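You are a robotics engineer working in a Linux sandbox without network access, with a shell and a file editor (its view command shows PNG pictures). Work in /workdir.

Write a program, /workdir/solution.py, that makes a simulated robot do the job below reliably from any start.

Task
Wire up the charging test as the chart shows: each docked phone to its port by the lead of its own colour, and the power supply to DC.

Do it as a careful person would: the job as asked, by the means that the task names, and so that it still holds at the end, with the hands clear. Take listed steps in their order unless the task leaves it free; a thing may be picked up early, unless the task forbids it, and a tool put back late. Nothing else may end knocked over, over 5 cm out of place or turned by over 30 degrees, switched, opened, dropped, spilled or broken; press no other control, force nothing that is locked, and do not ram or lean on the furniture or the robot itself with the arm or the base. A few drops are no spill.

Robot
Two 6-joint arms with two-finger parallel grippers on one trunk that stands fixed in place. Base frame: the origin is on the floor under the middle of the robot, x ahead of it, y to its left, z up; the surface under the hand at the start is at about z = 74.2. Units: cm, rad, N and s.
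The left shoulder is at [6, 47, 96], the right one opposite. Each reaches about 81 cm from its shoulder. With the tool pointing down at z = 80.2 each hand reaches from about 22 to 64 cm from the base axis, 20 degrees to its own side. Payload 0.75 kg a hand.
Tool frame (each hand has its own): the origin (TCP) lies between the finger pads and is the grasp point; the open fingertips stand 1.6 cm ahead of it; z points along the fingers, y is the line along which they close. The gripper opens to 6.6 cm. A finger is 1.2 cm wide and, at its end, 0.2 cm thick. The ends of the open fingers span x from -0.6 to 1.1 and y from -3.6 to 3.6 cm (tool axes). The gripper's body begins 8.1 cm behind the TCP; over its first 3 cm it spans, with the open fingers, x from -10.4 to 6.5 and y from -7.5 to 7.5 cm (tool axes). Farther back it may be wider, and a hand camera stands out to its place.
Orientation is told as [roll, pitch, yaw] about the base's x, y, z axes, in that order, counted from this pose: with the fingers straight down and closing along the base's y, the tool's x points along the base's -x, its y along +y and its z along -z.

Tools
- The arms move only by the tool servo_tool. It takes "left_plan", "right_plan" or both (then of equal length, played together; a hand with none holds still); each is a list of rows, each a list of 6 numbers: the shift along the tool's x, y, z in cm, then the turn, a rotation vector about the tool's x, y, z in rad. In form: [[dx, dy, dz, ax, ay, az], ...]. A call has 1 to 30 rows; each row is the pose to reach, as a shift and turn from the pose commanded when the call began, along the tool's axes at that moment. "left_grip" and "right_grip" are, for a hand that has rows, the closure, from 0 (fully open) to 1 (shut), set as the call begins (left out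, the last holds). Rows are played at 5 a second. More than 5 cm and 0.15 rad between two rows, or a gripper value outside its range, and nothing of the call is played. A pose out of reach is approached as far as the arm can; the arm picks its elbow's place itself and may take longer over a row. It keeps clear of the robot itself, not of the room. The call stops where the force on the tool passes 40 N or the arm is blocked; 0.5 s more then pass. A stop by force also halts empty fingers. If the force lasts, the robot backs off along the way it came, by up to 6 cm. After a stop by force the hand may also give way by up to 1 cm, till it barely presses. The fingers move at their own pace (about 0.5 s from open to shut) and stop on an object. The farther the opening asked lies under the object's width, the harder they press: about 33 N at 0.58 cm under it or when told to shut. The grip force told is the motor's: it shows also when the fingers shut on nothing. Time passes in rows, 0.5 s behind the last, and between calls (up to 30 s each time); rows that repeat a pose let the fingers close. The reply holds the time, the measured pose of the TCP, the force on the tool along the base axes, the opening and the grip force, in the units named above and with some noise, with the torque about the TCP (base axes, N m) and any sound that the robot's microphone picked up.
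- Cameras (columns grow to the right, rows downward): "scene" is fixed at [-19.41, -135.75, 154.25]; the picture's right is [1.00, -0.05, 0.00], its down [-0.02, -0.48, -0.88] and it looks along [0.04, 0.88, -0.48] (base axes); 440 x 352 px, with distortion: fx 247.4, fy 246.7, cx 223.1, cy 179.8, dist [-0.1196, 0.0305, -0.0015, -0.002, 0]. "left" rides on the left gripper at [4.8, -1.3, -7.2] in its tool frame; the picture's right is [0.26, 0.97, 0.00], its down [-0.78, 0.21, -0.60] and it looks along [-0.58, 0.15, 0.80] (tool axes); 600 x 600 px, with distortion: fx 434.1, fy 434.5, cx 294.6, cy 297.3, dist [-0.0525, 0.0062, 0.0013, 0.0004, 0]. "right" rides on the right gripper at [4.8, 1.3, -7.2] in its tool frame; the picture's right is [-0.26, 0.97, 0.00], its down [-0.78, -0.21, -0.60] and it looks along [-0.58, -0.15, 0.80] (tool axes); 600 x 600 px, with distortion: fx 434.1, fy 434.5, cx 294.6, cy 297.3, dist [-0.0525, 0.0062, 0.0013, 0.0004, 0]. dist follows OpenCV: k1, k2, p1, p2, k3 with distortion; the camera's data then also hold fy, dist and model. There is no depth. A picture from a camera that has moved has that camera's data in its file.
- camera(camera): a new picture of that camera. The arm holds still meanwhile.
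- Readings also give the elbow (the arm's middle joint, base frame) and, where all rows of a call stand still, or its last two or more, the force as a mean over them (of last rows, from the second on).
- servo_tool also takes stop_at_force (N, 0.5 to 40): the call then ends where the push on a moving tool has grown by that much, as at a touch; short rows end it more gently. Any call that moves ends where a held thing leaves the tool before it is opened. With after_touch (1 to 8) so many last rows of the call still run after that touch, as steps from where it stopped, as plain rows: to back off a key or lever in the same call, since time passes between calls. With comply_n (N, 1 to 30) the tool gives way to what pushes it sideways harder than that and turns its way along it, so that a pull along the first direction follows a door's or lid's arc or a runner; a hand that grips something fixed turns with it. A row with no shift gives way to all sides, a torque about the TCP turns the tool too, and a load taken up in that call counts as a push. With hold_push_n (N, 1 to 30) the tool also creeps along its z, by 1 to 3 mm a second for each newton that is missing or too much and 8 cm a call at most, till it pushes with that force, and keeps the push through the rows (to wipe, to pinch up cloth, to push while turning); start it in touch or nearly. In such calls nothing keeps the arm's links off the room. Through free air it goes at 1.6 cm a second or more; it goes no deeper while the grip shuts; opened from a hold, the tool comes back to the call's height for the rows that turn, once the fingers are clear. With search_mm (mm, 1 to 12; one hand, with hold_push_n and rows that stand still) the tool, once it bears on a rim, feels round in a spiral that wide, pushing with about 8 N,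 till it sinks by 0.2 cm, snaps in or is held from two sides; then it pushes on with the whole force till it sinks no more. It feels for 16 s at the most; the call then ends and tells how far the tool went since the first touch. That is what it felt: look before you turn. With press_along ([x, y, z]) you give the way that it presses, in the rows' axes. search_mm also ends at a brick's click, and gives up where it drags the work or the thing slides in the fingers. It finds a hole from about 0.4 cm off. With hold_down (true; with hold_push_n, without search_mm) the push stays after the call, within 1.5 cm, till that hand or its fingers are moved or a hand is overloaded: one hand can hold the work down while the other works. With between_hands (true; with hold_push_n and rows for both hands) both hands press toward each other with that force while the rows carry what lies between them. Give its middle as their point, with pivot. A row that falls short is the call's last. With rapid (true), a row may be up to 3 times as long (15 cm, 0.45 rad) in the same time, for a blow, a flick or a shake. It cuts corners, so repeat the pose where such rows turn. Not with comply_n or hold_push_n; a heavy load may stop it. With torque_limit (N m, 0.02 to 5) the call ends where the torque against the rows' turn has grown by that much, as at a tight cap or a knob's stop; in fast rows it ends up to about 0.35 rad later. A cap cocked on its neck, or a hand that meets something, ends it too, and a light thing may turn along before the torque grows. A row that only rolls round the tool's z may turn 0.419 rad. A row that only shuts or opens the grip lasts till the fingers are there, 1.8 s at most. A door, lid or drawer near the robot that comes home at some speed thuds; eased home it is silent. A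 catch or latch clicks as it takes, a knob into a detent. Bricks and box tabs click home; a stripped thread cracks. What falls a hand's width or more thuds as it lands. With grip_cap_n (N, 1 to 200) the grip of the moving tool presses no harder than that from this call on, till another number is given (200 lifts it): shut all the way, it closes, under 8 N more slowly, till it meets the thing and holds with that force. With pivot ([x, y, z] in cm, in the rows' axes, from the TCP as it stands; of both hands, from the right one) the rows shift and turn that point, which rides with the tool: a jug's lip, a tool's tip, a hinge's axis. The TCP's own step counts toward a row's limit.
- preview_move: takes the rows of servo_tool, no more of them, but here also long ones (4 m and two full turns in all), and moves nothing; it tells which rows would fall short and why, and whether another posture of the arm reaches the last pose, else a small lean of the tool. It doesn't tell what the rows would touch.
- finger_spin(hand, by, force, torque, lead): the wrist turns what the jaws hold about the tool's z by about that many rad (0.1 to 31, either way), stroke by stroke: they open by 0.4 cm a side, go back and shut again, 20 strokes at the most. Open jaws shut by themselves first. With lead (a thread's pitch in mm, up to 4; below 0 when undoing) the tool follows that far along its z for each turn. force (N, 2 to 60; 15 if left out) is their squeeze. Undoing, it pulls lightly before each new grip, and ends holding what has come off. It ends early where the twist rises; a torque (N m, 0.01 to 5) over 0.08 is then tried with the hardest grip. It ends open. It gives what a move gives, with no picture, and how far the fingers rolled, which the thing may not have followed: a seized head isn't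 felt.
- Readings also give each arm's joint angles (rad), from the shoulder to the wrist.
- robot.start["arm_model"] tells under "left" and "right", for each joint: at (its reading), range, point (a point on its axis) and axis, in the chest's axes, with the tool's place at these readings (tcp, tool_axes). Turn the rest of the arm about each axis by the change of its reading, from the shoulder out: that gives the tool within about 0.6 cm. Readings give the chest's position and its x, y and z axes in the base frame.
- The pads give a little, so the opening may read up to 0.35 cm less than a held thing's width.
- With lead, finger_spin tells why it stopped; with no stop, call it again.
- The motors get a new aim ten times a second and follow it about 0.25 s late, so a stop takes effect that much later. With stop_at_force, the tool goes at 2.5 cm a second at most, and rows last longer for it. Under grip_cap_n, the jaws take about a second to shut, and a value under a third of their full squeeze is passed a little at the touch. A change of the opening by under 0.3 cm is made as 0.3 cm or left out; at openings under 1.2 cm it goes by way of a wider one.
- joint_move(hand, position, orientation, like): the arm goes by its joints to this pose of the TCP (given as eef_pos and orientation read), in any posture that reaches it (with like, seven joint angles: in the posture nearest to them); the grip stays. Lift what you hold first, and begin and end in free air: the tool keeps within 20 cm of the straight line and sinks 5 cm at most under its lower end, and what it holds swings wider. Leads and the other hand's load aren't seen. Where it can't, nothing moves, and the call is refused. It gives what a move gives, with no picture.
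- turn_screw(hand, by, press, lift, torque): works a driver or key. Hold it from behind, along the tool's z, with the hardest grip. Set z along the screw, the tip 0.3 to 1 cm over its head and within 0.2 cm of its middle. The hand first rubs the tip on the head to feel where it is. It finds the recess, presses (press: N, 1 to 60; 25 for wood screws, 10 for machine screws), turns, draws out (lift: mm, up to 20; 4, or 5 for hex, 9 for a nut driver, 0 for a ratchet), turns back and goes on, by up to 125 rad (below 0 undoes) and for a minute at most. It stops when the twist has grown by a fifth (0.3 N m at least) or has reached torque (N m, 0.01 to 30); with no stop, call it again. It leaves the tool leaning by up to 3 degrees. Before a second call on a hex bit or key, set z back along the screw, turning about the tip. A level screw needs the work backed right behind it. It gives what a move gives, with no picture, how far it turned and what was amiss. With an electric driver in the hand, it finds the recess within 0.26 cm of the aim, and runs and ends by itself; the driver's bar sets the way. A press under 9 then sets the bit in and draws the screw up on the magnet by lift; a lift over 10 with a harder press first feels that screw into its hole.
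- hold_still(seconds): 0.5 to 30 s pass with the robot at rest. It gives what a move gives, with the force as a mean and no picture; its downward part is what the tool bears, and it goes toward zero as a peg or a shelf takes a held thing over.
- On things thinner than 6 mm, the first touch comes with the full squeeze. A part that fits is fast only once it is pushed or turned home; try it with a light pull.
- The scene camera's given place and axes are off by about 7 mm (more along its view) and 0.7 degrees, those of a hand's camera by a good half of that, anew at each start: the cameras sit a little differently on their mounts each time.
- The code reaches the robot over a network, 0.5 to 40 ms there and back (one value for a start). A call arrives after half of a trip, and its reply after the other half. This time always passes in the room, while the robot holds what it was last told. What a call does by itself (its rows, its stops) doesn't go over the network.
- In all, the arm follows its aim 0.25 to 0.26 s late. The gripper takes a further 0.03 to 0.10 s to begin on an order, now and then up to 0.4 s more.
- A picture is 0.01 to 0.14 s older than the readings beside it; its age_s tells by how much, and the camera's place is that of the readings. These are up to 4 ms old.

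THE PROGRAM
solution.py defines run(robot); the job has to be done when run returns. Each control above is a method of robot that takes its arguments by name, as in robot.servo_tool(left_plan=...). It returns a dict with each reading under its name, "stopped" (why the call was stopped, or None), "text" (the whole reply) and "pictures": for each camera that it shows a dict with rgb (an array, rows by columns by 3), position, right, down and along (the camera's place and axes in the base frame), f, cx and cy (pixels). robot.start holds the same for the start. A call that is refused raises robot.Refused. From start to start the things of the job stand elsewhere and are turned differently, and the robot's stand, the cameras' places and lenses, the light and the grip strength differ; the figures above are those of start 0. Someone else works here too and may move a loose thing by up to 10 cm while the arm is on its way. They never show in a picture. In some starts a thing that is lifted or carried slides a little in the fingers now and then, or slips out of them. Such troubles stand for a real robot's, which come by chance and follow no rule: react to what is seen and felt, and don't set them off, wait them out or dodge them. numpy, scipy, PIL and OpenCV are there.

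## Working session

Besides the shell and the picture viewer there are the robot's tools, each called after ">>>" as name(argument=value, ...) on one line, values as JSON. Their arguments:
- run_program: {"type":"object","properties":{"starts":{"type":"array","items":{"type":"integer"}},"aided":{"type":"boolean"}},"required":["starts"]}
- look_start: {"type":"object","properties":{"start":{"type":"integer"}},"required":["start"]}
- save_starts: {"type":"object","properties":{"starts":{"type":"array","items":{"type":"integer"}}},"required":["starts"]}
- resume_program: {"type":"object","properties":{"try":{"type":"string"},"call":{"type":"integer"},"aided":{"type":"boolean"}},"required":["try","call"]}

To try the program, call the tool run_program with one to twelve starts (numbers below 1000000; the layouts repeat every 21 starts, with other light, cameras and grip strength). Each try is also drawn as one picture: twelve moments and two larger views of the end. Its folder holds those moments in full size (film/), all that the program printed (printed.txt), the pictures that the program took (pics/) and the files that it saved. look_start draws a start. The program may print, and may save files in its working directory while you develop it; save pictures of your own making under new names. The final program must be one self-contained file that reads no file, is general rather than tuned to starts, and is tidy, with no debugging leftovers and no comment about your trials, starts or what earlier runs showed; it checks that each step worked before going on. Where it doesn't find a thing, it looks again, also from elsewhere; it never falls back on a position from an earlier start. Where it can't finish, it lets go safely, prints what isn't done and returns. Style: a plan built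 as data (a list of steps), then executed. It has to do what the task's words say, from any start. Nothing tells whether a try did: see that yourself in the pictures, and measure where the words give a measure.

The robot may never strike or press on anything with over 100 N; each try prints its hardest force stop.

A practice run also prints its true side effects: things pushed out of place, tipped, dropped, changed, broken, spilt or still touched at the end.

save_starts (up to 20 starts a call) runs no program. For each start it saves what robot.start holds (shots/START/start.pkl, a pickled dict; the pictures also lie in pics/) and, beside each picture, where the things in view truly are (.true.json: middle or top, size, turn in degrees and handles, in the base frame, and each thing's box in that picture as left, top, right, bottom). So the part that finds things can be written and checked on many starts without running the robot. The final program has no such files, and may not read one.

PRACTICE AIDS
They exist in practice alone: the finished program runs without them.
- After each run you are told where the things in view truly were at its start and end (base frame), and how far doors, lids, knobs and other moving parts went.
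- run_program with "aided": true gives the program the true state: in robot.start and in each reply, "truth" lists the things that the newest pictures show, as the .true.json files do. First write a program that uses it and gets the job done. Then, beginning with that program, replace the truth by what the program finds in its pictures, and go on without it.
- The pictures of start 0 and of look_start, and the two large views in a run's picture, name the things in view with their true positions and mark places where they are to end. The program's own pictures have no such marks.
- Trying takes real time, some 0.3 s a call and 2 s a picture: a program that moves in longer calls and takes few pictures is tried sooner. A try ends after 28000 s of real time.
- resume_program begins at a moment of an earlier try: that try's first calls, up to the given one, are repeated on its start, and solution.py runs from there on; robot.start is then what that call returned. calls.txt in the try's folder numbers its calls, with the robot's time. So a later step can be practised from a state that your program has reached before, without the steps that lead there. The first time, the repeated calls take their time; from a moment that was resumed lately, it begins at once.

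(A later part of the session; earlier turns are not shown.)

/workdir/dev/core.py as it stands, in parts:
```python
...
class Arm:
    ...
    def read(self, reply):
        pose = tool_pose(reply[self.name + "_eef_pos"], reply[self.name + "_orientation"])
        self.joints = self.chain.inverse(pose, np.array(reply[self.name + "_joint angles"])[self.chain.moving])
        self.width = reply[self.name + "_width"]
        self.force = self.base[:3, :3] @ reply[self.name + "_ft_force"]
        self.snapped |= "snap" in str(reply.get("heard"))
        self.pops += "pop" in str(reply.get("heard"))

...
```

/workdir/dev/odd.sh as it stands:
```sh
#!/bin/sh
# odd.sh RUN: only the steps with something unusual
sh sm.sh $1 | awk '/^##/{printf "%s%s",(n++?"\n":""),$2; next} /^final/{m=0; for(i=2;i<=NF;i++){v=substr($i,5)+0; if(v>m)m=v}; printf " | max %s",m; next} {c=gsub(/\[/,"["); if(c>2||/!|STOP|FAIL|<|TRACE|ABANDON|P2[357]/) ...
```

>>> run_program(starts=[91,95,96,98,99,100,84,85,87,93,101,103])

```text
start 91: the program ran to its end; ended at 713 s after 585 calls; force stops 0; side effects: none; picture: runs/046_start91/film.png
truly, at the start (base frame, cm): red lead middle [28.5, 8.8, 74.5]; red slim plug middle [37.0, 17.9, 74.6], turned -63.0 degrees; red wide plug middle [40.4, 8.4, 74.6], turned -70.0 degrees; green lead middle [24.5, 29.1, 74.4]; green slim plug middle [34.7, 35.2, 74.6], turned -81.0 degrees; green wide plug middle [36.2, 26.4, 74.6], turned -81.0 degrees; yellow lead middle [30.8, 24.7, 74.4]; yellow slim plug middle [40.0, 32.3, 74.6], turned -73.0 degrees; yellow wide plug middle [42.8, 23.7, 74.6], turned -73.0 degrees; blue lead middle [33.3, 10.0, 74.5]; blue slim plug middle [44.8, 12.6, 74.6], turned -100.0 degrees; blue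 wide plug middle [43.4, 3.6, 74.6], turned -98.0 degrees; black lead middle [33.0, -5.1, 74.4]; black round plug middle [45.0, -4.5, 74.7], turned -109.0 degrees; black round plug middle [42.0, -13.0, 74.7], turned -109.0 degrees; docked phone middle [56.1, -4.4, 77.6], turned -90.0 degrees
truly, at the end (base frame, cm): red lead middle [39.5, 20.2, 76.5]; red wide plug middle [48.2, 13.7, 77.4], turned -92.0 degrees; green lead middle [38.2, 15.7, 76.9]; green slim plug middle [48.3, 24.6, 77.6], turned -90.0 degrees; green wide plug middle [48.0, 6.8, 77.4], turned -95.0 degrees; yellow lead middle [39.7, 9.2, 77.2]; yellow wide plug middle [48.3, 17.1, 77.4], turned 90.0 degrees; blue lead middle [38.5, -1.0, 75.9]; blue wide plug middle [48.2, 10.0, 77.4], turned 94.0 degrees; black lead middle [38.8, -9.8, 76.4]; black round plug middle [48.0, 3.1, 77.4], turned -89.0 degrees; freshly glued phone middle [43.7, -51.8, 76.1], turned -90.0 degrees; short parts rest middle [39.5, 59.7, 74.8], turned -90.0 degrees; end stop middle [43.2, -62.3, 75.0], turned -90.0 degrees; docked phone middle [56.4, 33.6, 77.6], turned -90.0 degrees; lilac back glass middle [53.7, -51.9, 75.7], turned -90.0 degrees
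383 red slim plug into the red phone: no hand can get at it

start 95: the program ran to its end; ended at 614 s after 503 calls; force stops 0; side effects: none; picture: runs/046_start95/film.png
truly, at the start (base frame, cm): red lead middle [31.3, 12.2, 74.4]; red slim plug middle [43.1, 11.7, 74.6], turned -114.0 degrees; red wide plug middle [39.5, 3.5, 74.6], turned -114.0 degrees; green lead middle [24.3, 30.1, 73.9]; green slim plug middle [35.0, 35.2, 74.6], turned -87.0 degrees; green wide plug middle [35.6, 26.3, 74.7], turned -87.0 degrees; yellow lead middle [32.4, 27.6, 74.4]; yellow slim plug middle [44.2, 26.4, 74.6], turned -118.0 degrees; yellow wide plug middle [40.0, 18.4, 74.6], turned -118.0 degrees; blue lead middle [28.9, -0.9, 74.4]; blue slim plug middle [40.7, -1.1, 74.6], turned -113.0 degrees; blue wide plug middle [37.3, -9.4, 74.6], turned -113.0 degrees; black lead middle [26.3, -20.8, 74.4]; black round plug middle [36.7, -14.9, 74.7], turned -82.0 degrees; black round plug middle [37.9, -23.8, 74.7], turned -82.0 degrees; docked phone middle [60.0, 29.7, 77.6], turned -95.0 degrees
truly, at the end (base frame, cm): red lead middle [42.3, 17.0, 76.3]; red wide plug middle [50.3, 10.4, 77.4], turned -95.0 degrees; green lead middle [41.0, 9.7, 75.8]; green slim plug middle [51.1, 21.2, 77.6], turned -93.0 degrees; green wide plug middle [49.7, 3.4, 77.4], turned -93.0 degrees; yellow lead middle [41.4, 6.9, 76.7]; yellow wide plug middle [50.5, 13.9, 77.4], turned 85.0 degrees; blue lead middle [42.2, -4.8, 76.3]; blue wide plug middle [50.0, 6.9, 77.4], turned -94.0 degrees; black lead middle [39.4, -12.3, 75.9]; black round plug middle [49.3, -0.1, 77.4], turned -93.0 degrees; freshly glued phone middle [40.9, -54.6, 76.1],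 turned -95.0 degrees; phone battery middle [48.3, 54.1, 75.7], turned -95.0 degrees; short parts rest middle [45.1, 57.0, 74.8], turned -95.0 degrees; lilac back glass middle [50.8, -55.4, 75.7], turned -95.0 degrees; end stop middle [39.5, -65.0, 75.0], turned -95.0 degrees

start 96: the program ran to its end; ended at 713 s after 552 calls; force stops 0; side effects: none; picture: runs/046_start96/film.png
truly, at the start (base frame, cm): red lead middle [38.9, -15.5, 74.4]; red slim plug middle [49.5, -10.0, 74.6], turned -84.0 degrees; red wide plug middle [50.4, -18.9, 74.6], turned -84.0 degrees; green lead middle [30.7, 6.5, 73.5]; green slim plug middle [39.9, 13.9, 74.6], turned -73.0 degrees; green wide plug middle [42.5, 5.3, 74.6], turned -73.0 degrees; yellow lead middle [38.0, 7.2, 74.4]; yellow slim plug middle [50.5, 5.6, 74.6], turned -127.0 degrees; yellow wide plug middle [45.2, -1.6, 74.6], turned -127.0 degrees; blue lead middle [35.9, -27.3, 74.4]; blue slim plug middle [46.9, -22.7, 74.6], turned -88.0 degrees; blue wide plug middle [47.1, -31.6, 74.6], turned -101.0 degrees; black lead middle [34.0, -39.7, 74.4]; black round plug middle [45.7, -36.3, 74.7], turned -103.0 degrees; docked phone middle [61.1, -30.1, 77.6], turned -99.0 degrees; docked phone middle [59.7, -39.0, 77.6], turned -99.0 degrees
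truly, at the end (base frame, cm): red lead middle [47.5, -0.5, 75.8]; red slim plug middle [59.3, 8.6, 77.6], turned -94.0 degrees; green lead middle [46.2, -7.2, 75.6]; green slim plug middle [58.0, -0.2, 77.6], turned -99.0 degrees; yellow lead middle [45.2, -16.9, 76.3]; yellow slim plug middle [53.1, -28.7, 77.6], turned -101.0 degrees; blue lead middle [46.8, -25.7, 76.3]; blue slim plug middle [51.7, -37.6, 77.6], turned -100.0 degrees; black lead middle [43.3, -32.5, 77.0]; black round plug middle [50.1, -47.5, 77.4], turned -99.0 degrees; speaker cover middle [49.6, 32.3, 75.6], turned -99.0 degrees; short parts rest middle [54.8, 35.9, 74.8], turned -99.0 degrees; docked phone middle [59.7, -39.0, 77.6], turned -100.0 degrees; phone battery middle [57.8, 32.7, 75.7], turned -99.0 degrees; docked phone middle [61.1, -30.1, 77.6], turned -100.0 degrees; freshly glued phone middle [41.4, -74.9, 76.1], turned -99.0 degrees

start 98: the program ran to its end; ended at 613 s after 491 calls; force stops 0; side effects: none; picture: runs/046_start98/film.png
truly, at the start (base frame, cm): red lead middle [35.2, 14.9, 74.5]; red slim plug middle [48.3, 18.9, 74.6], turned -91.0 degrees; red wide plug middle [43.9, 9.1, 74.6], turned -90.0 degrees; green lead middle [35.2, 42.3, 74.4]; green slim plug middle [46.1, 46.9, 74.6], turned -89.0 degrees; green wide plug middle [46.4, 38.0, 74.6], turned -89.0 degrees; yellow lead middle [34.5, 30.3, 74.4]; yellow slim plug middle [45.6, 34.4, 74.6], turned -92.0 degrees; yellow wide plug middle [45.4, 25.4, 74.6], turned -92.0 degrees; blue lead middle [33.2, 4.3, 74.4]; blue slim plug middle [42.3, 12.0, 74.6], turned -75.0 degrees; blue wide plug middle [45.1, 3.5, 74.6], turned -72.0 degrees; black lead middle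 [33.2, -20.1, 74.4]; black round plug middle [41.1, -11.1, 74.7], turned -63.0 degrees; black round plug middle [45.2, -19.2, 74.7], turned -63.0 degrees; docked phone middle [58.3, 29.0, 77.6], turned -86.0 degrees
truly, at the end (base frame, cm): red lead middle [41.0, 24.9, 75.4]; red wide plug middle [50.9, 17.4, 77.4], turned -82.0 degrees; green lead middle [43.8, 16.0, 76.8]; green slim plug middle [50.2, 28.5, 77.6], turned -84.0 degrees; green wide plug middle [51.3, 10.6, 77.4], turned -87.0 degrees; yellow lead middle [41.6, 10.7, 75.9]; yellow slim plug middle [52.1, -0.4, 77.6], turned -87.0 degrees; yellow wide plug middle [50.7, 21.0, 77.4], turned 95.0 degrees; blue lead middle [46.9, 5.2, 76.6]; blue wide plug middle [51.1, 14.0, 77.4], turned -83.0 degrees; black lead middle [43.4, -6.6, 75.8]; black round plug middle [51.6, 7.1, 77.4], turned -86.0 degrees; freshly glued phone middle [51.0, -48.1, 76.1], turned -86.0 degrees; short parts rest middle [39.0, 62.9, 74.8], turned -86.0 degrees; docked phone middle [57.7, 38.0, 77.6], turned -86.0 degrees; end stop middle [51.2, -58.6, 75.0], turned -86.0 degrees

start 99: the program ran to its end; ended at 855 s after 644 calls; force stops 0; side effects: none; picture: runs/046_start99/film.png
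truly, at the start (base frame, cm): red lead middle [33.9, 7.2, 74.6]; red slim plug middle [45.7, 8.0, 74.6], turned -110.0 degrees; red wide plug middle [42.9, -0.6, 74.6], turned -109.0 degrees; green lead middle [29.0, 34.8, 74.4]; green slim plug middle [40.9, 34.9, 74.6], turned -111.0 degrees; green wide plug middle [37.6, 26.5, 74.6], turned -111.0 degrees; yellow lead middle [34.9, 15.5, 74.4]; yellow slim plug middle [43.9, 23.3, 74.6], turned -71.0 degrees; yellow wide plug middle [46.9, 14.8, 74.6], turned -71.0 degrees; blue lead middle [37.2, -16.0, 74.5]; blue slim plug middle [46.2, -8.7, 74.6], turned -67.0 degrees; blue wide plug middle [49.7, -17.0, 74.6], turned -67.0 degrees; black lead middle [30.5, -16.4, 74.1]; black round plug middle [42.5, -15.6, 74.7], turned -108.0 degrees; black round plug middle [39.6, -24.2, 74.7], turned -108.0 degrees; docked phone middle [57.9, 19.6, 77.6], turned -79.0 degrees
truly, at the end (base frame, cm): red lead middle [40.6, 13.9, 75.7]; red slim plug middle [48.2, 26.9, 77.6], turned -79.0 degrees; red wide plug middle [52.0, 7.3, 77.4], turned -80.0 degrees; green lead middle [41.3, 7.3, 75.8]; green slim plug middle [49.9, 18.1, 77.6], turned -78.0 degrees; green wide plug middle [53.4, 0.4, 77.4], turned -80.0 degrees; yellow lead middle [45.4, 0.8, 75.9]; yellow wide plug middle [51.4, 10.7, 77.4], turned 102.0 degrees; blue lead middle [50.2, -9.4, 75.9]; blue wide plug middle [52.7, 3.7, 77.4], turned -75.0 degrees; black lead middle [51.0, -16.4, 76.4]; black round plug middle [58.9, -29.1, 77.4], turned -79.0 degrees; phone battery middle [38.5, 48.8, 75.7], turned -79.0 degrees; short parts rest middle [34.5, 50.7, 74.8], turned -79.0 degrees; docked phone middle [56.2, 28.4, 77.6], turned -79.0 degrees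; stripped phone frame middle [35.7, 73.9, 76.6], turned -79.0 degrees

start 100: the program ran to its end; ended at 658 s after 522 calls; force stops 0; side effects: none; picture: runs/046_start100/film.png
truly, at the start (base frame, cm): red lead middle [34.6, -12.9, 74.4]; red slim plug middle [42.7, -4.3, 74.6], turned -66.0 degrees; red wide plug middle [46.6, -12.4, 74.6], turned -65.0 degrees; green lead middle [25.9, 25.1, 74.3]; green slim plug middle [37.7, 24.5, 74.6], turned -115.0 degrees; green wide plug middle [34.0, 16.3, 74.6], turned -115.0 degrees; yellow lead middle [32.6, 21.5, 74.8]; yellow slim plug middle [44.2, 24.4, 74.6], turned -99.0 degrees; yellow wide plug middle [42.9, 15.5, 74.6], turned -99.0 degrees; blue lead middle [35.7, -14.4, 74.5]; blue slim plug middle [45.8, -8.0, 74.6], turned -79.0 degrees; blue wide plug middle [47.4, -16.8, 74.6], turned -79.0 degrees; black lead middle [26.7, -22.2, 74.2]; black round plug middle [36.8, -15.3, 74.8], turned -75.0 degrees; black round plug middle [38.2, -24.2, 74.7], turned -78.0 degrees; docked phone middle [58.8, -12.4, 77.6], turned -87.0 degrees
truly, at the end (base frame, cm): red lead middle [42.2, 14.7, 76.3]; red slim plug middle [48.5, 25.0, 77.6], turned -82.0 degrees; red wide plug middle [49.8, 5.1, 77.3], turned -86.0 degrees; green lead middle [43.7, 6.5, 77.3]; green slim plug middle [49.1, 16.0, 77.6], turned -88.0 degrees; green wide plug middle [50.2, -1.9, 77.4], turned -88.0 degrees; yellow lead middle [46.0, 0.2, 76.9]; yellow wide plug middle [49.5, 8.5, 77.4], turned -83.0 degrees; blue lead middle [44.1, -10.5, 76.8]; blue wide plug middle [49.9, 1.5, 77.4], turned -85.0 degrees; black lead middle [42.1, -18.7, 75.6]; black round plug middle [51.8, -31.9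, 77.4], turned -87.0 degrees; phone battery middle [41.7, 48.1, 75.7], turned -87.0 degrees; short parts rest middle [38.1, 50.5, 74.8], turned -87.0 degrees; freshly glued phone middle [49.4, -60.6, 76.1], turned -87.0 degrees; docked phone middle [56.6, 25.5, 77.6], turned -87.0 degrees
168 green slim plug into the green phone: the fingers did not close on it

start 84: the program ran to its end; ended at 1425 s after 986 calls; force stops 0; side effects: none; picture: runs/046_start84/film.png
truly, at the start (base frame, cm): red lead middle [38.0, -4.5, 74.4]; red wide plug middle [47.2, -12.2, 74.6], turned -108.0 degrees; green lead middle [35.2, 26.4, 74.4]; green wide plug middle [45.4, 20.0, 74.6], turned -100.0 degrees; yellow lead middle [31.2, 4.6, 74.3]; yellow slim plug middle [43.2, 5.4, 74.6], turned -109.0 degrees; yellow wide plug middle [40.0, -3.4, 74.7], turned -107.0 degrees; blue lead middle [28.0, -13.7, 74.3]; blue slim plug middle [38.3, -7.6, 74.6], turned -83.0 degrees; black lead middle [35.1, -27.1, 74.4]; black round plug middle [46.5, -30.9, 74.7], turned -131.0 degrees; black round plug middle [40.7, -37.7, 74.7], turned -131.0 degrees; docked phone middle [57.6, -30.8, 77.6], turned -97.0 degrees; docked phone middle [58.7, -21.9, 77.6], turned -97.0 degrees; docked phone middle [62.3, 6.9, 77.6], turned -97.0 degrees; docked phone middle [63.4, 15.8, 77.6], turned -97.0 degrees
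truly, at the end (base frame, cm): red lead middle [44.4, 5.9, 75.8]; red slim plug middle [55.4, 16.7, 77.6], turned -95.0 degrees; red wide plug middle [52.9, -3.1, 77.4], turned -96.0 degrees; green lead middle [42.8, 0.0, 76.0]; green slim plug middle [54.3, 7.9, 77.6], turned -97.0 degrees; green wide plug middle [52.0, -10.0, 77.4], turned -97.0 degrees; yellow lead middle [43.6, -8.3, 76.1]; yellow wide plug middle [53.4, 0.5, 77.4], turned 83.0 degrees; blue lead middle [44.9, -15.6, 76.4]; blue wide plug middle [52.5, -6.6, 77.4], turned -94.0 degrees; black lead middle [41.0, -25.5, 75.6]; black round plug middle [48.4, -39.7, 77.4], turned -97.0 degrees; short parts rest middle [49.6, 43.7, 74.8], turned -97.0 degrees; phone battery middle [52.8, 40.7, 75.7], turned -97.0 degrees; freshly glued phone middle [40.8, -67.5, 76.1], turned -97.0 degrees; docked phone middle [57.6, -30.8, 77.6], turned -97.0 degrees
289 yellow wide plug into port 1: it is nowhere to be seen
759 yellow wide plug into port 1: it is nowhere to be seen

start 85: the program ran to its end; ended at 535 s after 435 calls; force stops 0; side effects: none; picture: runs/046_start85/film.png
truly, at the start (base frame, cm): red lead middle [34.9, 4.8, 74.6]; red slim plug middle [46.0, 9.0, 74.6], turned -92.0 degrees; red wide plug middle [45.9, 0.0, 74.7], turned -92.0 degrees; green lead middle [29.1, 25.4, 74.0]; green slim plug middle [40.5, 28.7, 74.6], turned -96.0 degrees; green wide plug middle [39.6, 19.7, 74.7], turned -96.0 degrees; yellow lead middle [37.1, 17.2, 74.4]; yellow slim plug middle [47.7, 22.6, 74.6], turned -85.0 degrees; yellow wide plug middle [48.5, 13.7, 74.6], turned -85.0 degrees; blue lead middle [35.1, -2.5, 74.4]; blue slim plug middle [46.6, -5.1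, 74.6], turned -125.0 degrees; blue wide plug middle [41.5, -12.6, 74.6], turned -125.0 degrees; black lead middle [26.8, -19.1, 74.4]; black round plug middle [38.7, -20.8, 74.7], turned -120.0 degrees; black round plug middle [34.2, -28.6, 74.7], turned -120.0 degrees; docked phone middle [62.5, 17.3, 77.6], turned -97.0 degrees
truly, at the end (base frame, cm): red lead middle [44.2, 17.9, 75.7]; red wide plug middle [53.2, 7.4, 77.4], turned -98.0 degrees; green lead middle [43.0, 10.7, 75.8]; green slim plug middle [54.5, 18.3, 77.6], turned -97.0 degrees; green wide plug middle [52.3, 0.5, 77.4], turned -98.0 degrees; yellow lead middle [45.8, 3.4, 76.6]; yellow slim plug middle [50.8, -10.4, 77.6], turned -99.0 degrees; yellow wide plug middle [53.6, 10.9, 77.4], turned -96.0 degrees; blue lead middle [44.3, -6.6, 76.1]; blue wide plug middle [52.7, 3.9, 77.4], turned -97.0 degrees; black lead middle [41.1, -14.8, 75.8]; black round plug middle [51.8, -3.0, 77.4], turned -97.0 degrees; freshly glued phone middle [40.7, -57.0, 76.1], turned -97.0 degrees; short parts rest middle [50.1, 54.2, 74.8], turned -97.0 degrees; lilac back glass middle [50.6, -58.3, 75.7], turned -97.0 degrees; ribbed wooden rest middle [50.6, -58.3, 74.9], turned -97.0 degrees

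start 87: the program ran to its end; ended at 571 s after 450 calls; force stops 0; side effects: none; picture: runs/046_start87/film.png
truly, at the start (base frame, cm): red lead middle [34.6, -18.7, 74.5]; red slim plug middle [42.3, -9.5, 74.6], turned -60.0 degrees; red wide plug middle [46.3, -17.5, 74.6], turned -64.0 degrees; green lead middle [37.3, 19.8, 74.4]; green slim plug middle [49.2, 20.7, 74.6], turned -108.0 degrees; green wide plug middle [46.5, 12.1, 74.6], turned -108.0 degrees; yellow lead middle [29.8, -0.1, 74.1]; yellow slim plug middle [41.1, -3.8, 74.6], turned -130.0 degrees; yellow wide plug middle [35.4, -10.6, 74.6], turned -130.0 degrees; blue lead middle [27.6, -25.5, 74.2]; blue slim plug middle [37.8, -19.3, 74.6], turned -84.0 degrees; blue wide plug middle [39.2, -28.2, 74.6], turned -81.0 degrees; black lead middle [34.3, -38.0, 74.4]; black round plug middle [46.2, -39.3, 74.7], turned -118.0 degrees; black round plug middle [42.0, -47.2, 74.7], turned -118.0 degrees; docked phone middle [59.3, -28.5, 77.6], turned -97.0 degrees
truly, at the end (base frame, cm): red lead middle [45.0, -0.9, 75.6]; red slim plug middle [55.7, 10.1, 77.6], turned -95.0 degrees; green lead middle [43.4, -5.8, 75.7]; green slim plug middle [54.7, 1.3, 77.6], turned -97.0 degrees; yellow lead middle [43.7, -15.1, 76.9]; blue lead middle [47.6, -20.9, 76.7]; blue slim plug middle [50.2, -36.4, 77.6], turned -99.0 degrees; black lead middle [41.7, -32.3, 75.9]; black round plug middle [49.1, -46.4, 77.4], turned -96.0 degrees; short parts rest middle [49.8, 37.1, 74.8], turned -97.0 degrees; docked phone middle [58.3, -37.4, 77.6], turned -97.0 degrees; docked phone middle [59.4, -28.5, 77.6], turned -97.0 degrees; stripped phone frame middle [57.9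, 58.8, 76.6], turned -97.0 degrees; freshly glued phone middle [41.8, -74.3, 76.1], turned -97.0 degrees

start 93: the program ran to its end; ended at 583 s after 460 calls; force stops 0; side effects: none; picture: runs/046_start93/film.png
truly, at the start (base frame, cm): red lead middle [34.6, 7.5, 74.5]; red slim plug middle [46.7, 10.7, 74.6], turned -106.0 degrees; red wide plug middle [44.4, 2.0, 74.6], turned -106.0 degrees; green lead middle [24.1, 26.7, 74.0]; green slim plug middle [35.2, 30.8, 74.6], turned -92.0 degrees; green wide plug middle [35.0, 21.8, 74.6], turned -92.0 degrees; yellow lead middle [26.8, 7.2, 74.3]; yellow slim plug middle [36.7, 13.8, 74.6], turned -79.0 degrees; yellow wide plug middle [38.6, 5.0, 74.6], turned -79.0 degrees; blue lead middle [33.0, -7.7, 74.4]; blue slim plug middle [44.5, -4.4, 74.6], turned -96.0 degrees; blue wide plug middle [43.6, -13.4, 74.6], turned -96.0 degrees; black lead middle [34.8, -19.6, 74.4]; black round plug middle [46.7, -17.9, 74.7], turned -104.0 degrees; black round plug middle [44.5, -26.6, 74.7], turned -104.0 degrees; docked phone middle [58.3, -8.2, 77.6], turned -89.0 degrees
truly, at the end (base frame, cm): red lead middle [39.9, 18.5, 75.7]; red wide plug middle [50.1, 9.8, 77.4], turned -90.0 degrees; green lead middle [39.6, 11.7, 75.9]; green slim plug middle [50.0, 20.7, 77.6], turned -89.0 degrees; green wide plug middle [50.2, 2.8, 77.4], turned -91.0 degrees; yellow lead middle [42.9, 3.7, 76.4]; yellow slim plug middle [50.2, -8.3, 77.6], turned -91.0 degrees; yellow wide plug middle [50.1, 13.2, 77.4], turned -88.0 degrees; blue lead middle [43.5, -5.9, 76.3]; blue wide plug middle [50.2, 6.2, 77.4], turned -88.0 degrees; black lead middle [41.3, -13.6, 75.8]; black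 round plug middle [50.2, -0.8, 77.4], turned -89.0 degrees; phone battery middle [44.2, 53.1, 75.7], turned -89.0 degrees; short parts rest middle [40.7, 55.7, 74.8], turned -89.0 degrees; freshly glued phone middle [46.6, -55.8, 76.1], turned -89.0 degrees; docked phone middle [58.0, 29.8, 77.6], turned -89.0 degrees

start 101: the program ran to its end; ended at 551 s after 427 calls; force stops 0; side effects: none; picture: runs/046_start101/film.png
truly, at the start (base frame, cm): red lead middle [30.2, -5.5, 74.4]; red slim plug middle [39.9, 1.3, 74.6], turned -77.0 degrees; red wide plug middle [42.0, -7.4, 74.6], turned -77.0 degrees; green lead middle [30.4, 22.3, 74.4]; green slim plug middle [38.5, 31.0, 74.6], turned -65.0 degrees; green wide plug middle [42.4, 22.9, 74.6], turned -65.0 degrees; yellow lead middle [34.5, 1.6, 74.4]; yellow slim plug middle [45.7, 5.8, 74.6], turned -92.0 degrees; yellow wide plug middle [45.5, -3.2, 74.6], turned -92.0 degrees; blue lead middle [24.8, -10.7, 74.1]; blue slim plug middle [35.8, -5.9, 74.6], turned -89.0 degrees; blue wide plug middle [36.0, -14.9, 74.6], turned -89.0 degrees; black lead middle [30.2, -28.7, 74.4]; black round plug middle [42.2, -27.8, 74.7], turned -107.0 degrees; black round plug middle [39.5, -36.4, 74.7], turned -107.0 degrees; docked phone middle [60.5, -25.2, 77.6], turned -85.0 degrees
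truly, at the end (base frame, cm): red lead middle [38.7, 10.3, 75.8]; red slim plug middle [48.0, 20.9, 77.6], turned -84.0 degrees; red wide plug middle [49.9, 0.9, 77.4], turned -82.0 degrees; green lead middle [39.2, 2.3, 75.7]; green slim plug middle [48.8, 11.9, 77.6], turned -84.0 degrees; green wide plug middle [50.5, -6.0, 77.4], turned -85.0 degrees; yellow lead middle [46.8, -4.1, 76.6]; yellow wide plug middle [49.6, 4.4, 77.4], turned -85.0 degrees; blue lead middle [45.0, -12.7, 76.5]; blue wide plug middle [50.2, -2.6, 77.4], turned -82.0 degrees; black lead middle [43.2, -23.6, 75.6]; black round plug middle [53.4, -35.9, 77.4], turned -84.0 degrees; short parts rest middle [36.5, 45.9, 74.8], turned -85.0 degrees; stripped phone frame middle [39.9, 68.8, 76.6], turned -85.0 degrees; freshly glued phone middle [52.1, -64.7, 76.1], turned -85.0 degrees; docked phone middle [56.0, 21.6, 77.6], turned -85.0 degrees

start 103: the program ran to its end; ended at 601 s after 462 calls; force stops 0; side effects: none; picture: runs/046_start103/film.png
truly, at the start (base frame, cm): red lead middle [38.4, -12.2, 74.4]; red slim plug middle [50.0, -9.5, 74.6], turned -99.0 degrees; red wide plug middle [48.6, -18.4, 74.6], turned -101.0 degrees; green lead middle [38.4, 18.6, 74.4]; green slim plug middle [50.2, 19.8, 74.6], turned -106.0 degrees; green wide plug middle [47.8, 11.1, 74.6], turned -106.0 degrees; yellow lead middle [32.0, -2.8, 74.1]; yellow slim plug middle [43.9, -2.2, 74.6], turned -110.0 degrees; yellow wide plug middle [40.9, -10.7, 74.7], turned -107.0 degrees; blue lead middle [29.9, -21.7, 74.0]; blue slim plug middle [39.5, -14.7, 74.6], turned -75.0 degrees; blue wide plug middle [41.7, -23.5, 74.6], turned -76.0 degrees;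 black lead middle [38.1, -38.7, 74.4]; black round plug middle [49.6, -35.2, 74.7], turned -95.0 degrees; black round plug middle [48.7, -44.2, 74.7], turned -95.0 degrees; docked phone middle [62.3, -37.9, 77.6], turned -96.0 degrees
truly, at the end (base frame, cm): red lead middle [48.2, 0.4, 75.5]; red slim plug middle [59.5, 9.7, 77.6], turned -95.0 degrees; green lead middle [47.1, -6.5, 75.8]; green slim plug middle [58.5, 0.7, 77.6], turned -96.0 degrees; yellow lead middle [48.4, -15.7, 77.1]; blue lead middle [49.2, -23.1, 76.2]; blue slim plug middle [54.3, -37.0, 77.6], turned -99.0 degrees; black lead middle [45.6, -32.8, 75.8]; black round plug middle [53.1, -46.9, 77.4], turned -96.0 degrees; short parts rest middle [53.4, 36.6, 74.8], turned -96.0 degrees; docked phone middle [62.3, -37.9, 77.6], turned -96.0 degrees; docked phone middle [63.3, -29.0, 77.6], turned -96.0 degrees; stripped phone frame middle [61.4, 58.3, 76.6], turned -96.0 degrees; freshly glued phone middle [46.0, -74.8, 76.1], turned -96.0 degrees
```

```bash
cd /workdir/dev; sh odd.sh 046; grep -h ' tow ' ../runs/046*/out.txt | cut -c1-260
```

```text
046_start100
   138 gre.slim: [l0 cord-8 drag6 -12,24,-28]>-22,33,-29 [l0 cord-2 drag6 -17,28,-59] !!168:the fingers did not close on it [l30 s-0.2 g drag5 -17,29,-57] P15 | max 0.19
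046_start101
   376 bla.roun: [r22 g -15,-32,-63] P25 | max 0.17
046_start103 | max 0.22
046_start84
   121 yel.wide: [r30 -13,-1,75]>-13,14,75 [r36 -12,13,95]>-10,-2,-19 [r30 -9,-3,17]>-17,-11,-38 [r10 cord-3 drag5 -17,-11,-31]>-20,-19,4 [r0 cord-2 drag6 -16,-18,13]>-20,-11,30 [r46 s-0.2 -18,-10,32]>-10,-17,24 [r30 s0.9 g -9,-17,-2]>-9,-24,-33 [r46 s-0.2 -9,-24,-32]>-9,-33,-33 !!289:it is nowhere to be seen
   289 yel.slim: <DRAW> [r30 -1,-14,0] <pop@305> <U25> P15
   355 yel.wide: [r30 s0.9 g -19,-22,-20]>-15,11,40 [l30 -16,9,66]>-13,15,76 [l30 -12,13,66]>-9,18,57 [l30 -9,15,67]>-12,18,82 [l30 -12,15,74]>-9,19,70 [l30 -9,15,70]>-12,18,82 [l30 g -12,15,76]>-9,19,71 [l30 -10,15,70]>-12,18,82 [l30 s0.2 -12,15,76]>-9,19,65 [l30 -9,16,72]>-12,18,82
   720 yel.wide: !!759:it is nowhere to be seen
   759 yel.slim: <DRAW> [r30 -1,-14,0] <pop@778> <U27> P15
   899 bla.roun: [r30 -11,-26,-36] P23 | max 0.12
046_start85
   54 red.wide: [l30 -8,-3,-58] P23
   93 blu.wide: [l41 -10,-18,-27] a! P15 | max 0.08
046_start87 | max 0.09
046_start91
   282 yel.wide: [l30 g drag4 -5,11,47] <pop@301> P17
   378 red.slim: !!383:no hand can get at it
   383 red.wide: <DRAW> [l30 -1,4,0] <pop@396> <U19> P15 | max 0.23
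046_start93 | max 0.09
046_start95
   362 red.slim: [l30 -1,23,9] <pop@381> <U27> P15 | max 0.16
046_start96
   73 red.slim: [r30 -8,3,15]>-18,23,75 [l30 -18,23,78] pFAIL P15
   251 gre.wide: [r10 cord-6 drag2 -17,17,26]>-22,18,49 [l22 g drag4 -17,18,-21]>-17,9,-32 [r30 g -19,7,-22] P15
   382 gre.slim: [l22 -21,24,91]>-12,29,67 [l22 -12,28,89]>-11,13,-3 [l46 s0.2 -11,13,8] P17
   502 bla.roun: [r22 -7,-31,-46] P23 | max 0.2
046_start98
   426 bla.roun: [r30 -9,-32,-47] a! P17 | max 0.19
046_start99
   101 blu.slim: [r30 -10,-11,-16] P15 ?blu.s0.29@135 ?blu.s0.29@137 ?blu.s0.28@139 [r30 -1,-23,-6] <pop@152> <U19> P15
   305 red.wide: [l30 drag4 -8,-5,-46] <pop@322> P21-5
   351 gre.wide: [l3 -12,25,-32]>-18,-4,-75 [r17 -18,-4,-79]>-14,-14,-75 [r30 -14,-14,-86] P17
   592 bla.roun: [r22 -15,-31,-113] P25 | max 0.15
 152   tow -0.3/3 -0.2/4 -0.2/2 -0.2/4 -0.3/3
 182   tow -0.1/-0 -0.2/1 -0.2/3 -0.2/3 -0.1/2
 223   tow -0.2/1 -0.0/5 -0.1/4 -0.1/4 -0.3/3
 191   tow -0.0/1 -0.1/3 -0.0/2 0.0/2 0.0/3
 210   tow -0.1/0 0.4/6 0.5/6 0.5/5 0.5/6
 329   tow -0.2/3 -0.2/3 -0.2/3 -0.3/2 -0.3/2 -0.3/2 -0.4/2 -0.5/2 -0.4/1 -0.4/1 -0.4/1 -0.1/2 -0.2/2 -0.4/1 -0.3/1 0.0/2 0.0/2 -0.1/1 -0.0/2 0.0/2 0.0/2 -0.1/2
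 802   tow -0.2/3 -0.3/3 -0.2/2 -0.4/3 -0.3/3 -0.3/2 -0.3/3 -0.4/2 -0.3/3 -0.4/2 -0.3/3 -0.3/2 -0.2/2 -0.2/2 -0.1/3 -0.1/3 0.1/4 -0.0/2 -0.0/3 0.0/3 -0.2/2 -0.1/3
 298   tow 0.0/1 0.0/0 -0.1/-1 0.7/2 1.6/4 2.3/6
 422   tow -0.2/4 -0.1/4 -0.2/4 -0.3/4 -0.3/4 -0.3/3 -0.3/3 -0.3/3 -0.1/6 0.2/8 0.1/6 -0.2/4 -0.2/3 -0.3/3 -0.3/2 -0.4/2 -0.4/2 -0.4/1 -0.4/2 -0.1/3 -0.1/3 -0.0/3 0.1/4 0.2/3
 302   tow -0.0/3 -0.1/1 0.1/2 0.0/3 0.1/2
 171   tow 0.0/2 -0.0/2 -0.0/2 0.0/2 0.1/2
 309   tow 0.0/-2 0.0/-1 0.4/1 0.5/2 0.5/1 0.7/3 1.0/4 1.6/5
 266   tow -0.1/-5 -0.1/-2 -0.2/-2 -0.2/-2 0.3/8 0.4/7
 289   tow 0.0/1 0.0/6 -0.0/6 -0.1/6 -0.1/6 -0.1/6
 472   tow -0.1/2 -0.2/3 -0.3/3 -0.3/3 -0.4/2
 198   tow 0.0/2 -0.2/2 -0.1/4 -0.1/4 0.0/4 0.0/4 0.1/3 0.1/3
 323   tow 0.0/-0 -0.0/1 -0.1/1 0.0/4 -0.0/3 -0.0/3 -0.0/3
 322   tow 0.0/2 0.0/4 0.0/6 -0.1/8 -0.1/10 0.4/15 0.1/1
```

```bash
cd /workdir/dev; sh sm.sh 046_start84 | cut -c1-330; grep PLAN ../runs/046_start84/out.txt; cat resume.py; cat show.py | head -40
```

```text
## 046_start84 985 calls
18 bla.roun: [r30 -4,-25,-33]>-9,-28,-56
35 blu.slim: [r30 -15,-3,14] P15
69 yel.slim: [l30 -12,11,-12]>-9,-1,-40 [r30 -9,-1,-44] P15
121 yel.wide: [r30 -13,-1,75]>-13,14,75 [r36 -12,13,95]>-10,-2,-19 [r30 -9,-3,17]>-17,-11,-38 [r10 cord-3 drag5 -17,-11,-31]>-20,-19,4 [r0 cord-2 drag6 -16,-18,13]>-20,-11,30 [r46 s-0.2 -18,-10,32]>-10,-17,24 [r30 s0.9 g -9,-17,-2]>-9,-24,-33 [r46 s-0.2 -9,-24,-32]>-9,-33,-33 !!289:it is nowhere to be seen
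289 yel.slim: <DRAW> [r30 -1,-14,0] <pop@305> <U25> P15
355 yel.wide: [r30 s0.9 g -19,-22,-20]>-15,11,40 [l30 -16,9,66]>-13,15,76 [l30 -12,13,66]>-9,18,57 [l30 -9,15,67]>-12,18,82 [l30 -12,15,74]>-9,19,70 [l30 -9,15,70]>-12,18,82 [l30 g -12,15,76]>-9,19,71 [l30 -10,15,70]>-12,18,82 [l30 s0.2 -12,15,76]>-9,19,65 [l30 -9,16,72]>-12,18,82
517 red.slim: [l36 -5,3,-9] P15
553 red.wide: [r36 g -5,-6,-32] P15
587 blu.wide: [r22 g -13,-12,47] P15
621 gre.wide: [l30 -12,25,-3]>-15,-2,-67 [r22 -15,-2,-71] P15
673 gre.slim: [l30 -11,30,83] P15
720 yel.wide: !!759:it is nowhere to be seen
759 yel.slim: <DRAW> [r30 -1,-14,0] <pop@778> <U27> P15
826 yel.wide: [r30 -19,-25,-25]>-10,10,53 [l30 -10,10,22] P15
899 bla.roun: [r30 -11,-26,-36] P23
937 bla.roun: [r22 -11,-30,-49] P19
final blus0.07 yels0.04 reds0.10 redw0.12 bluw0.11 grew0.10 gres0.06 yelw0.11 blar0.02
  18 PLAN ['l:black round plug into port DC', 'c:blue slim plug into the blue phone', 'c:yellow slim plug into the yellow phone', 'c:yellow wide plug into port 1', 'c:red slim plug into the red phone', 'c:red wide plug into port 2', 'c:blue wide plug into port 3', 'c:green wide plug into port 4', 'c:green slim plug into the green phone', 'c:black round plug into port DC', 'c:black round plug into the supply'] rig [53.28 -6.27 74.02 -0.12]
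"""Builds a Bench for a resumed try from an earlier try's log; calibrates by a new survey."""
from dbg import *
import core as C
def bench_at(run,call,robot):
    log=pickle.load(open(f'/workdir/runs/{run}/log.pkl','rb'))
    st={**log[0][2],'pictures':{h:{**log[0][2]['pictures'][h],'rgb':np.full((600,600,3),90,np.uint8)} for h in HANDS}}
    b=C.Bench(Fake(st)); aim={a.name:a.chain.forward(a.joints)[0] for a in b.arms}
    for i,(name,k,o) in enumerate(log[:call+1]):
        if name=='servo_tool':
            for a in b.arms:
                if a.name+'_plan' in k:
                    a.read(o); aim[a.name]=a.chain.forward(a.joints)[0] if o['stopped'] or 'out of reach' in o['text'] else aim[a.name]@untwist(np.array(k[a.name+'_plan'][-1]))
    R=[r for r in pickle.load(open(f'/workdir/runs/{run}/rec.pkl','rb')) if r['i']<=call][-1]['rig']
    c=b.calibration; c.expected[:4]=c.state[:4]=np.r_[R[:3,3],heading(R)]; c.prior[:4,:4]=np.diag(np.array([1,1,.3,.02])**-2.); c.solve()
    b.robot=Fake(st)
    for a in b.arms: a.robot=robot; a.aim=a.chain.inverse(aim[a.name],a.joints); a.snapped=False
    for a in b.arms: a.park()
    phones=b.survey(); b.robot=robot
    leads,power=C.wiring(phones,dict(red='2',green='4',yellow='1',blue='3'))
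    return b,{**{s.plug.colour[0]+s.plug.name[0]:s for s in leads},'DC':power[0],'ly':power[1]}
"""show.py RUN cols size i j k...  : hand pictures with fits; 'a-b' for ranges; CROP=x0,y0,x1,y1"""
from dbg import *
import os
def recs(run):
    log,st,pic=load(run); R=pickle.load(open(f'/workdir/runs/{run}/rec.pkl','rb'))
    R=[r for r in R if (r['i'],r['hand']) in pic.has]
    def view(r):
        v=View(pic(r['i'],r['hand'])); v.camera=r['camera']; mask_fingers(v,inv(r['mount']),r['width'],6); return v
    return log,st,R,view
if __name__=='__main__':
    run=glob.glob('/workdir/runs/'+sys.argv[1]+'*')[0].split('/')[-1]; log,st,R,view=recs(run); cols,size=map(int,sys.argv[2:4]); want=[]
    for a in sys.argv[4:]:
        lo,hi=map(int,(a.split('-')*2)[:2]); want+=[r for r in R if lo<=r['i']<=hi]
    ims=[]
    for r in want:
        v=view(r); im=bgr(v)
        if not os.environ.get('RAW'):
          for c,k,g,p,sup in r['fits']:
            v.clear[:]=1; draw(v,Plug(c,k),p,im,col=(255,0,255))
        if os.environ.get('CROP'): x0,y0,x1,y1=map(int,os.environ['CROP'].split(',')); im=im[y0:y1,x0:x1]
        im=cv2.resize(im,(size,size*im.shape[0]//im.shape[1]),interpolation=cv2.INTER_AREA if size<im.shape[1] else cv2.INTER_CUBIC)
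        ims.append(label(im,f"{r['i']} {r['hand'][0]} "+' '.join('%.2f'%f[4] for f in r['fits'])))
    cv2.imwrite('/workdir/dev/z.png',mont(ims,cols)); print([r['i'] for r in want])
```

```bash
cd /workdir/dev; awk '$1>=121 && $1<=290' ../runs/046_start84/out.txt | grep -E 'seen yellow|pick|lower|gripped' | cut -c1-150 | head -50;  awk '$1>=355 && $1<=430' ../runs/046_start84/out.txt | grep -E 'seen yellow|pick|lower|gripped' | cut -c1-150
```

```text
 124   seen yellow wide -13.4 -0.7 75 (0.94)
 127   pick right tilt 30 spot [0.6 0. ] gap 0.7 drag 0.0 [-13.38  -0.68   0.52  -0.45   0.62  74.79]
 135   gripped 1.6 [ 0.19  0.03  0.19 -0.12  2.4   0.38]
 135   lower [-13.05  13.81   1.9 ] [  0.   -30.    75.01] 1.6
 142   seen yellow wide -12.4 13.5 95 (0.73)
 145   pick right tilt 36 spot [0.6 0. ] gap 0.7 drag 0.0 [-12.44  13.45   1.16 100.43  -0.52  95.46]
 153   gripped 0.8 [ 0.11 -0.03  0.35 96.95  1.98  0.87]
 153   lower [-10.17  -1.59   2.06] [-14.07 -35.18 -19.02] 0.8
 160   seen yellow wide -9.0 -2.8 17 (0.82)
 163   pick right tilt 30 spot [0.6 0. ] gap 0.7 drag 0.0 [-9.04 -2.76  0.85 92.89  1.4  16.73]
 171   gripped 0.8 [ 0.2   0.02  0.12 91.88  1.96 -0.03]
 171   lower [-17.32 -11.14   2.07] [ 13.17 -29.34 -38.02] 0.8
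 178   seen yellow wide -16.4 -11.0 172 (0.65)
 181   pick right tilt 10 spot [-3.06 -0.94] gap 0.45 drag 4.9 [-17.   -11.     0.44   0.     0.   -31.47]
 192   gripped 0.11 [-0.16  0.24  0.05  0.19 -0.11 -0.19]
 192   lower [-20.18 -18.69   1.79] [ -0.   -10.     4.17] 0.11
 198   seen yellow wide -16.2 -17.7 13 (0.79)
 200   pick right tilt 0 spot [-2.34  0.05] gap 0.45 drag 6.5 [-16.21 -17.71   0.87  87.64  -1.12  12.94]
 211   gripped 0.11 [ 0.09  0.02  0.37 87.64 -0.93  0.07]
 211   lower [-20.01 -11.21   1.65] [ 0.    0.   29.56] 0.11
 217   seen yellow wide -17.8 -9.9 32 (0.82)
 217   pick right tilt 46 spot [-0.2 -0. ] gap 0.7 drag 0.0 [-17.8   -9.93   0.86  92.46  -0.43  32.15]
 225   gripped 0.8 [ 0.04  0.17  0.07 90.77  0.22  0.18]
 225   lower [-10.37 -16.52   2.12] [-31.33 -41.5   24.41] 0.8
 231   seen yellow wide -9.1 -17.0 -2 (0.67)
 233   pick right tilt 30 spot [0.9 0. ] gap 0.35 drag 0.0 [ -9.09 -16.99   1.19 100.87   0.56  -1.68]
 241   gripped 0.8 [ 0.01 -0.03  0.02 98.76  6.11 -0.05]
 241   lower [ -9.04 -24.31   2.07] [ 13.17 -29.34 -32.83] 0.8
 247   seen yellow wide -9.1 -23.8 -32 (0.83)
 247   pick right tilt 46 spot [-0.2 -0. ] gap 0.7 drag 0.0 [ -9.06 -23.77   0.98  96.29  -0.41 -32.01]
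 255   gripped 0.8 [ -0.14   0.36   0.24 105.87  -0.19   0.22]
 255   lower [ -9.33 -32.58   2.12] [-31.33 -41.5  -32.93] 0.8
 269   seen yellow wide -8.7 -34.4 -70 (0.40)
 286   seen yellow wide -7.6 49.6 176 (0.70)
 289   pick right tilt 30 spot [0.6 0. ] gap 0.7 drag 0.0 [ -1.29 -14.5    3.4    0.     0.     0.  ]
 369   seen yellow wide -19.2 -22.3 -20 (0.82)
 371   seen yellow wide -19.2 -22.2 -20 (0.80)
 373   pick right tilt 30 spot [0.9 0. ] gap 0.35 drag 0.0 [-19.2  -22.2    0.86  90.71  -0.1  -20.35]
 381   gripped 0.8 [ 0.1   0.24  0.11 91.56  0.64  0.22]
 381   lower [-15.24  10.65   2.25] [ 38.31 -24.37  40.28] 0.8
 388   seen yellow wide -16.0 9.1 66 (0.77)
 388   pick left tilt 30 spot [0.6 0. ] gap 0.7 drag 0.0 [-15.98   9.13   0.94  93.93   3.64  66.18]
 396   gripped 0.8 [-0.01 -0.22  0.16 88.34  5.63 -0.04]
 396   lower [-12.6   15.08   2.19] [-26.02 -27.42  75.54] 0.8
 402   seen yellow wide -12.1 12.8 66 (0.85)
 402   pick left tilt 30 spot [0.6 0. ] gap 0.7 drag 0.0 [-12.09  12.78   0.86  89.4    1.78  65.86]
 411   gripped 0.8 [ 0.01 -0.    0.05 84.5   3.26  0.2 ]
 411   lower [-8.83 17.69  2.07] [ 13.17 -29.34  57.45] 0.8
 417   seen yellow wide -9.4 14.6 67 (0.80)
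 417   pick left tilt 30 spot [0.6 0. ] gap 0.7 drag 0.0 [-9.36 14.58  0.95 93.21  4.26 66.99]
 425   gripped 0.8 [-0.04 -0.21  0.25 87.52  5.77 -0.03]
 425   lower [-12.33  17.88   2.07] [-13.17 -29.34  81.55] 0.8
```

```bash
cd /workdir/dev; cat > t50.py <<'E'
import glob,re,sys
num=lambda l:[float(x) for x in re.findall(r'-?\d+\.?\d*',l)]
for d in sorted(glob.glob('/workdir/runs/'+sys.argv[1])):
    try: L=open(d+'/out.txt').read().split('\n')
    except Exception: continue
    step='';last=None;pk=None
    for l in L:
        w=l.split()
        if len(w)<2: continue
        if w[1]=='==':
            if last: print(last,'-> ?')
            step=w[3]+' '+w[4]; last=None
        if w[1]=='pick':
            n=num(l[l.index('spot'):]); pk=n
            if last: print(last,'-> roll %.0f at %.0f,%.0f,%.0f'%(n[7],n[4],n[5],n[9])); last=None
        if w[1]=='lower' and pk:
            n=num(l[l.index('['):])
            if .55<n[6]<.9 and 'black' not in step: last='%s %s %s roll %.0f at %.0f,%.0f,%.0f tip %.0f'%(d[-11:],w[0],step,pk[7],pk[4],pk[5],pk[9],n[3])
E
python3 t50.py '0[234]*' | tail -70
```

```text
/029_start4 241 yellow wide roll 91 at -13,13,44 tip 38 -> roll 3 at -12,8,30
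030_start16 364 yellow slim roll 1 at -12,-7,-64 tip -13 -> roll 84 at -9,-8,-58
030_start16 378 yellow slim roll 84 at -9,-8,-58 tip 26 -> roll 85 at -9,-11,-65
030_start16 392 yellow slim roll 85 at -9,-11,-65 tip -13 -> roll 96 at -10,-12,-69
030_start16 406 yellow slim roll 96 at -10,-12,-69 tip 13 -> roll 103 at -10,-13,-68
030_start16 420 yellow slim roll 103 at -10,-13,-68 tip -26 -> roll 103 at -10,-13,-75
030_start16 434 yellow slim roll 103 at -10,-13,-75 tip 13 -> roll 107 at -10,-12,-74
030_start16 448 yellow slim roll 107 at -10,-12,-74 tip -26 -> roll 83 at -11,-13,-77
030_start16 462 yellow slim roll 83 at -11,-13,-77 tip 13 -> roll 105 at -10,-13,-75
030_start16 476 yellow slim roll 105 at -10,-13,-75 tip -26 -> ?
030_start16 504 yellow slim roll 81 at -11,-13,-76 tip 13 -> roll 83 at -10,-13,-71
030_start16 518 yellow slim roll 83 at -10,-13,-71 tip -26 -> roll 83 at -10,-13,-71
030_start16 532 yellow slim roll 83 at -10,-13,-71 tip 13 -> roll 84 at -10,-13,-71
030_start16 557 yellow slim roll 78 at -10,-13,-73 tip 13 -> roll 80 at -10,-13,-71
030_start16 571 yellow slim roll 80 at -10,-13,-71 tip -26 -> roll 81 at -10,-12,-72
030_start16 585 yellow slim roll 81 at -10,-12,-72 tip 13 -> roll 77 at -10,-14,-70
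031_start16 333 yellow wide roll 94 at -11,11,89 tip 13 -> roll -1 at -8,16,82
032_start33 276 green wide roll 98 at -19,16,-26 tip 36 -> roll -1 at -17,5,-23
034_start58 319 yellow wide roll 94 at -11,14,89 tip 13 -> roll -1 at -8,18,88
037_start67 274 yellow wide roll 93 at -10,13,19 tip 38 -> roll 1 at -9,9,10
037_start75 286 green wide roll 90 at -18,18,-23 tip -36 -> roll 0 at -19,6,-18
044_start79 202 green wide roll 90 at -11,-2,-23 tip 26 -> ?
044_start79 269 green slim roll 1 at -14,-8,-52 tip 26 -> ?
044_start79 324 green wide roll 88 at -9,-4,-36 tip 13 -> ?
044_start79 396 green slim roll 1 at -4,-12,-82 tip 23 -> roll 99 at -9,-6,-25
044_start79 421 green slim roll 99 at -9,-6,-25 tip -26 -> roll -1 at -12,3,34
044_start79 441 green slim roll -1 at -12,3,34 tip 38 -> roll -2 at -12,15,57
045_start79 360 green wide roll -2 at -14,-9,90 tip -38 -> roll 99 at -14,-3,73
045_start79 375 green wide roll 99 at -14,-3,73 tip 38 -> ?
045_start79 447 green slim roll 102 at -11,-2,38 tip -23 -> roll 92 at -10,13,60
045_start79 461 green slim roll 92 at -10,13,60 tip 13 -> roll 78 at -10,14,56
045_start79 476 green slim roll 78 at -10,14,56 tip -13 -> roll 91 at -11,26,61
045_start79 490 green slim roll 91 at -11,26,61 tip 26 -> roll 82 at -10,30,61
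045_start79 504 green slim roll 82 at -10,30,61 tip 0 -> roll 92 at -10,32,49
045_start79 518 green slim roll 92 at -10,32,49 tip 38 -> roll -4 at -12,-3,150
045_start79 578 green slim roll -1 at -12,-3,150 tip -23 -> roll 79 at -10,25,60
045_start79 593 green slim roll 79 at -10,25,60 tip -13 -> ?
045_start79 648 green wide roll 2 at -10,9,-131 tip 36 -> roll 0 at -16,5,-75
046_start84 153 yellow wide roll 100 at -12,13,95 tip -14 -> roll 93 at -9,-3,17
046_start84 171 yellow wide roll 93 at -9,-3,17 tip 13 -> roll 0 at -17,-11,-31
046_start84 225 yellow wide roll 92 at -18,-10,32 tip -31 -> roll 101 at -9,-17,-2
046_start84 241 yellow wide roll 101 at -9,-17,-2 tip 13 -> roll 96 at -9,-24,-32
046_start84 255 yellow wide roll 96 at -9,-24,-32 tip -31 -> ?
046_start84 381 yellow wide roll 91 at -19,-22,-20 tip 38 -> roll 94 at -16,9,66
046_start84 396 yellow wide roll 94 at -16,9,66 tip -26 -> roll 89 at -12,13,66
046_start84 411 yellow wide roll 89 at -12,13,66 tip 13 -> roll 93 at -9,15,67
046_start84 425 yellow wide roll 93 at -9,15,67 tip -13 -> roll 94 at -12,15,74
046_start84 439 yellow wide roll 94 at -12,15,74 tip -0 -> roll 93 at -9,15,70
046_start84 454 yellow wide roll 93 at -9,15,70 tip -13 -> roll 94 at -12,15,76
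046_start84 469 yellow wide roll 94 at -12,15,76 tip -0 -> roll 93 at -10,15,70
046_start84 483 yellow wide roll 93 at -10,15,70 tip -13 -> roll 93 at -12,15,76
046_start84 497 yellow wide roll 93 at -12,15,76 tip 13 -> roll 93 at -9,16,72
046_start84 513 yellow wide roll 93 at -9,16,72 tip -13 -> ?
046_start96 290 green wide roll 93 at -17,18,-21 tip -36 -> roll 1 at -19,7,-22
```

```bash
cd /workdir/dev; RAW=1 python3 show.py 046_start84 4 400 124 142 160 217 369 388 402 417
```

```text
[124, 142, 160, 217, 369, 388, 402, 417]
```

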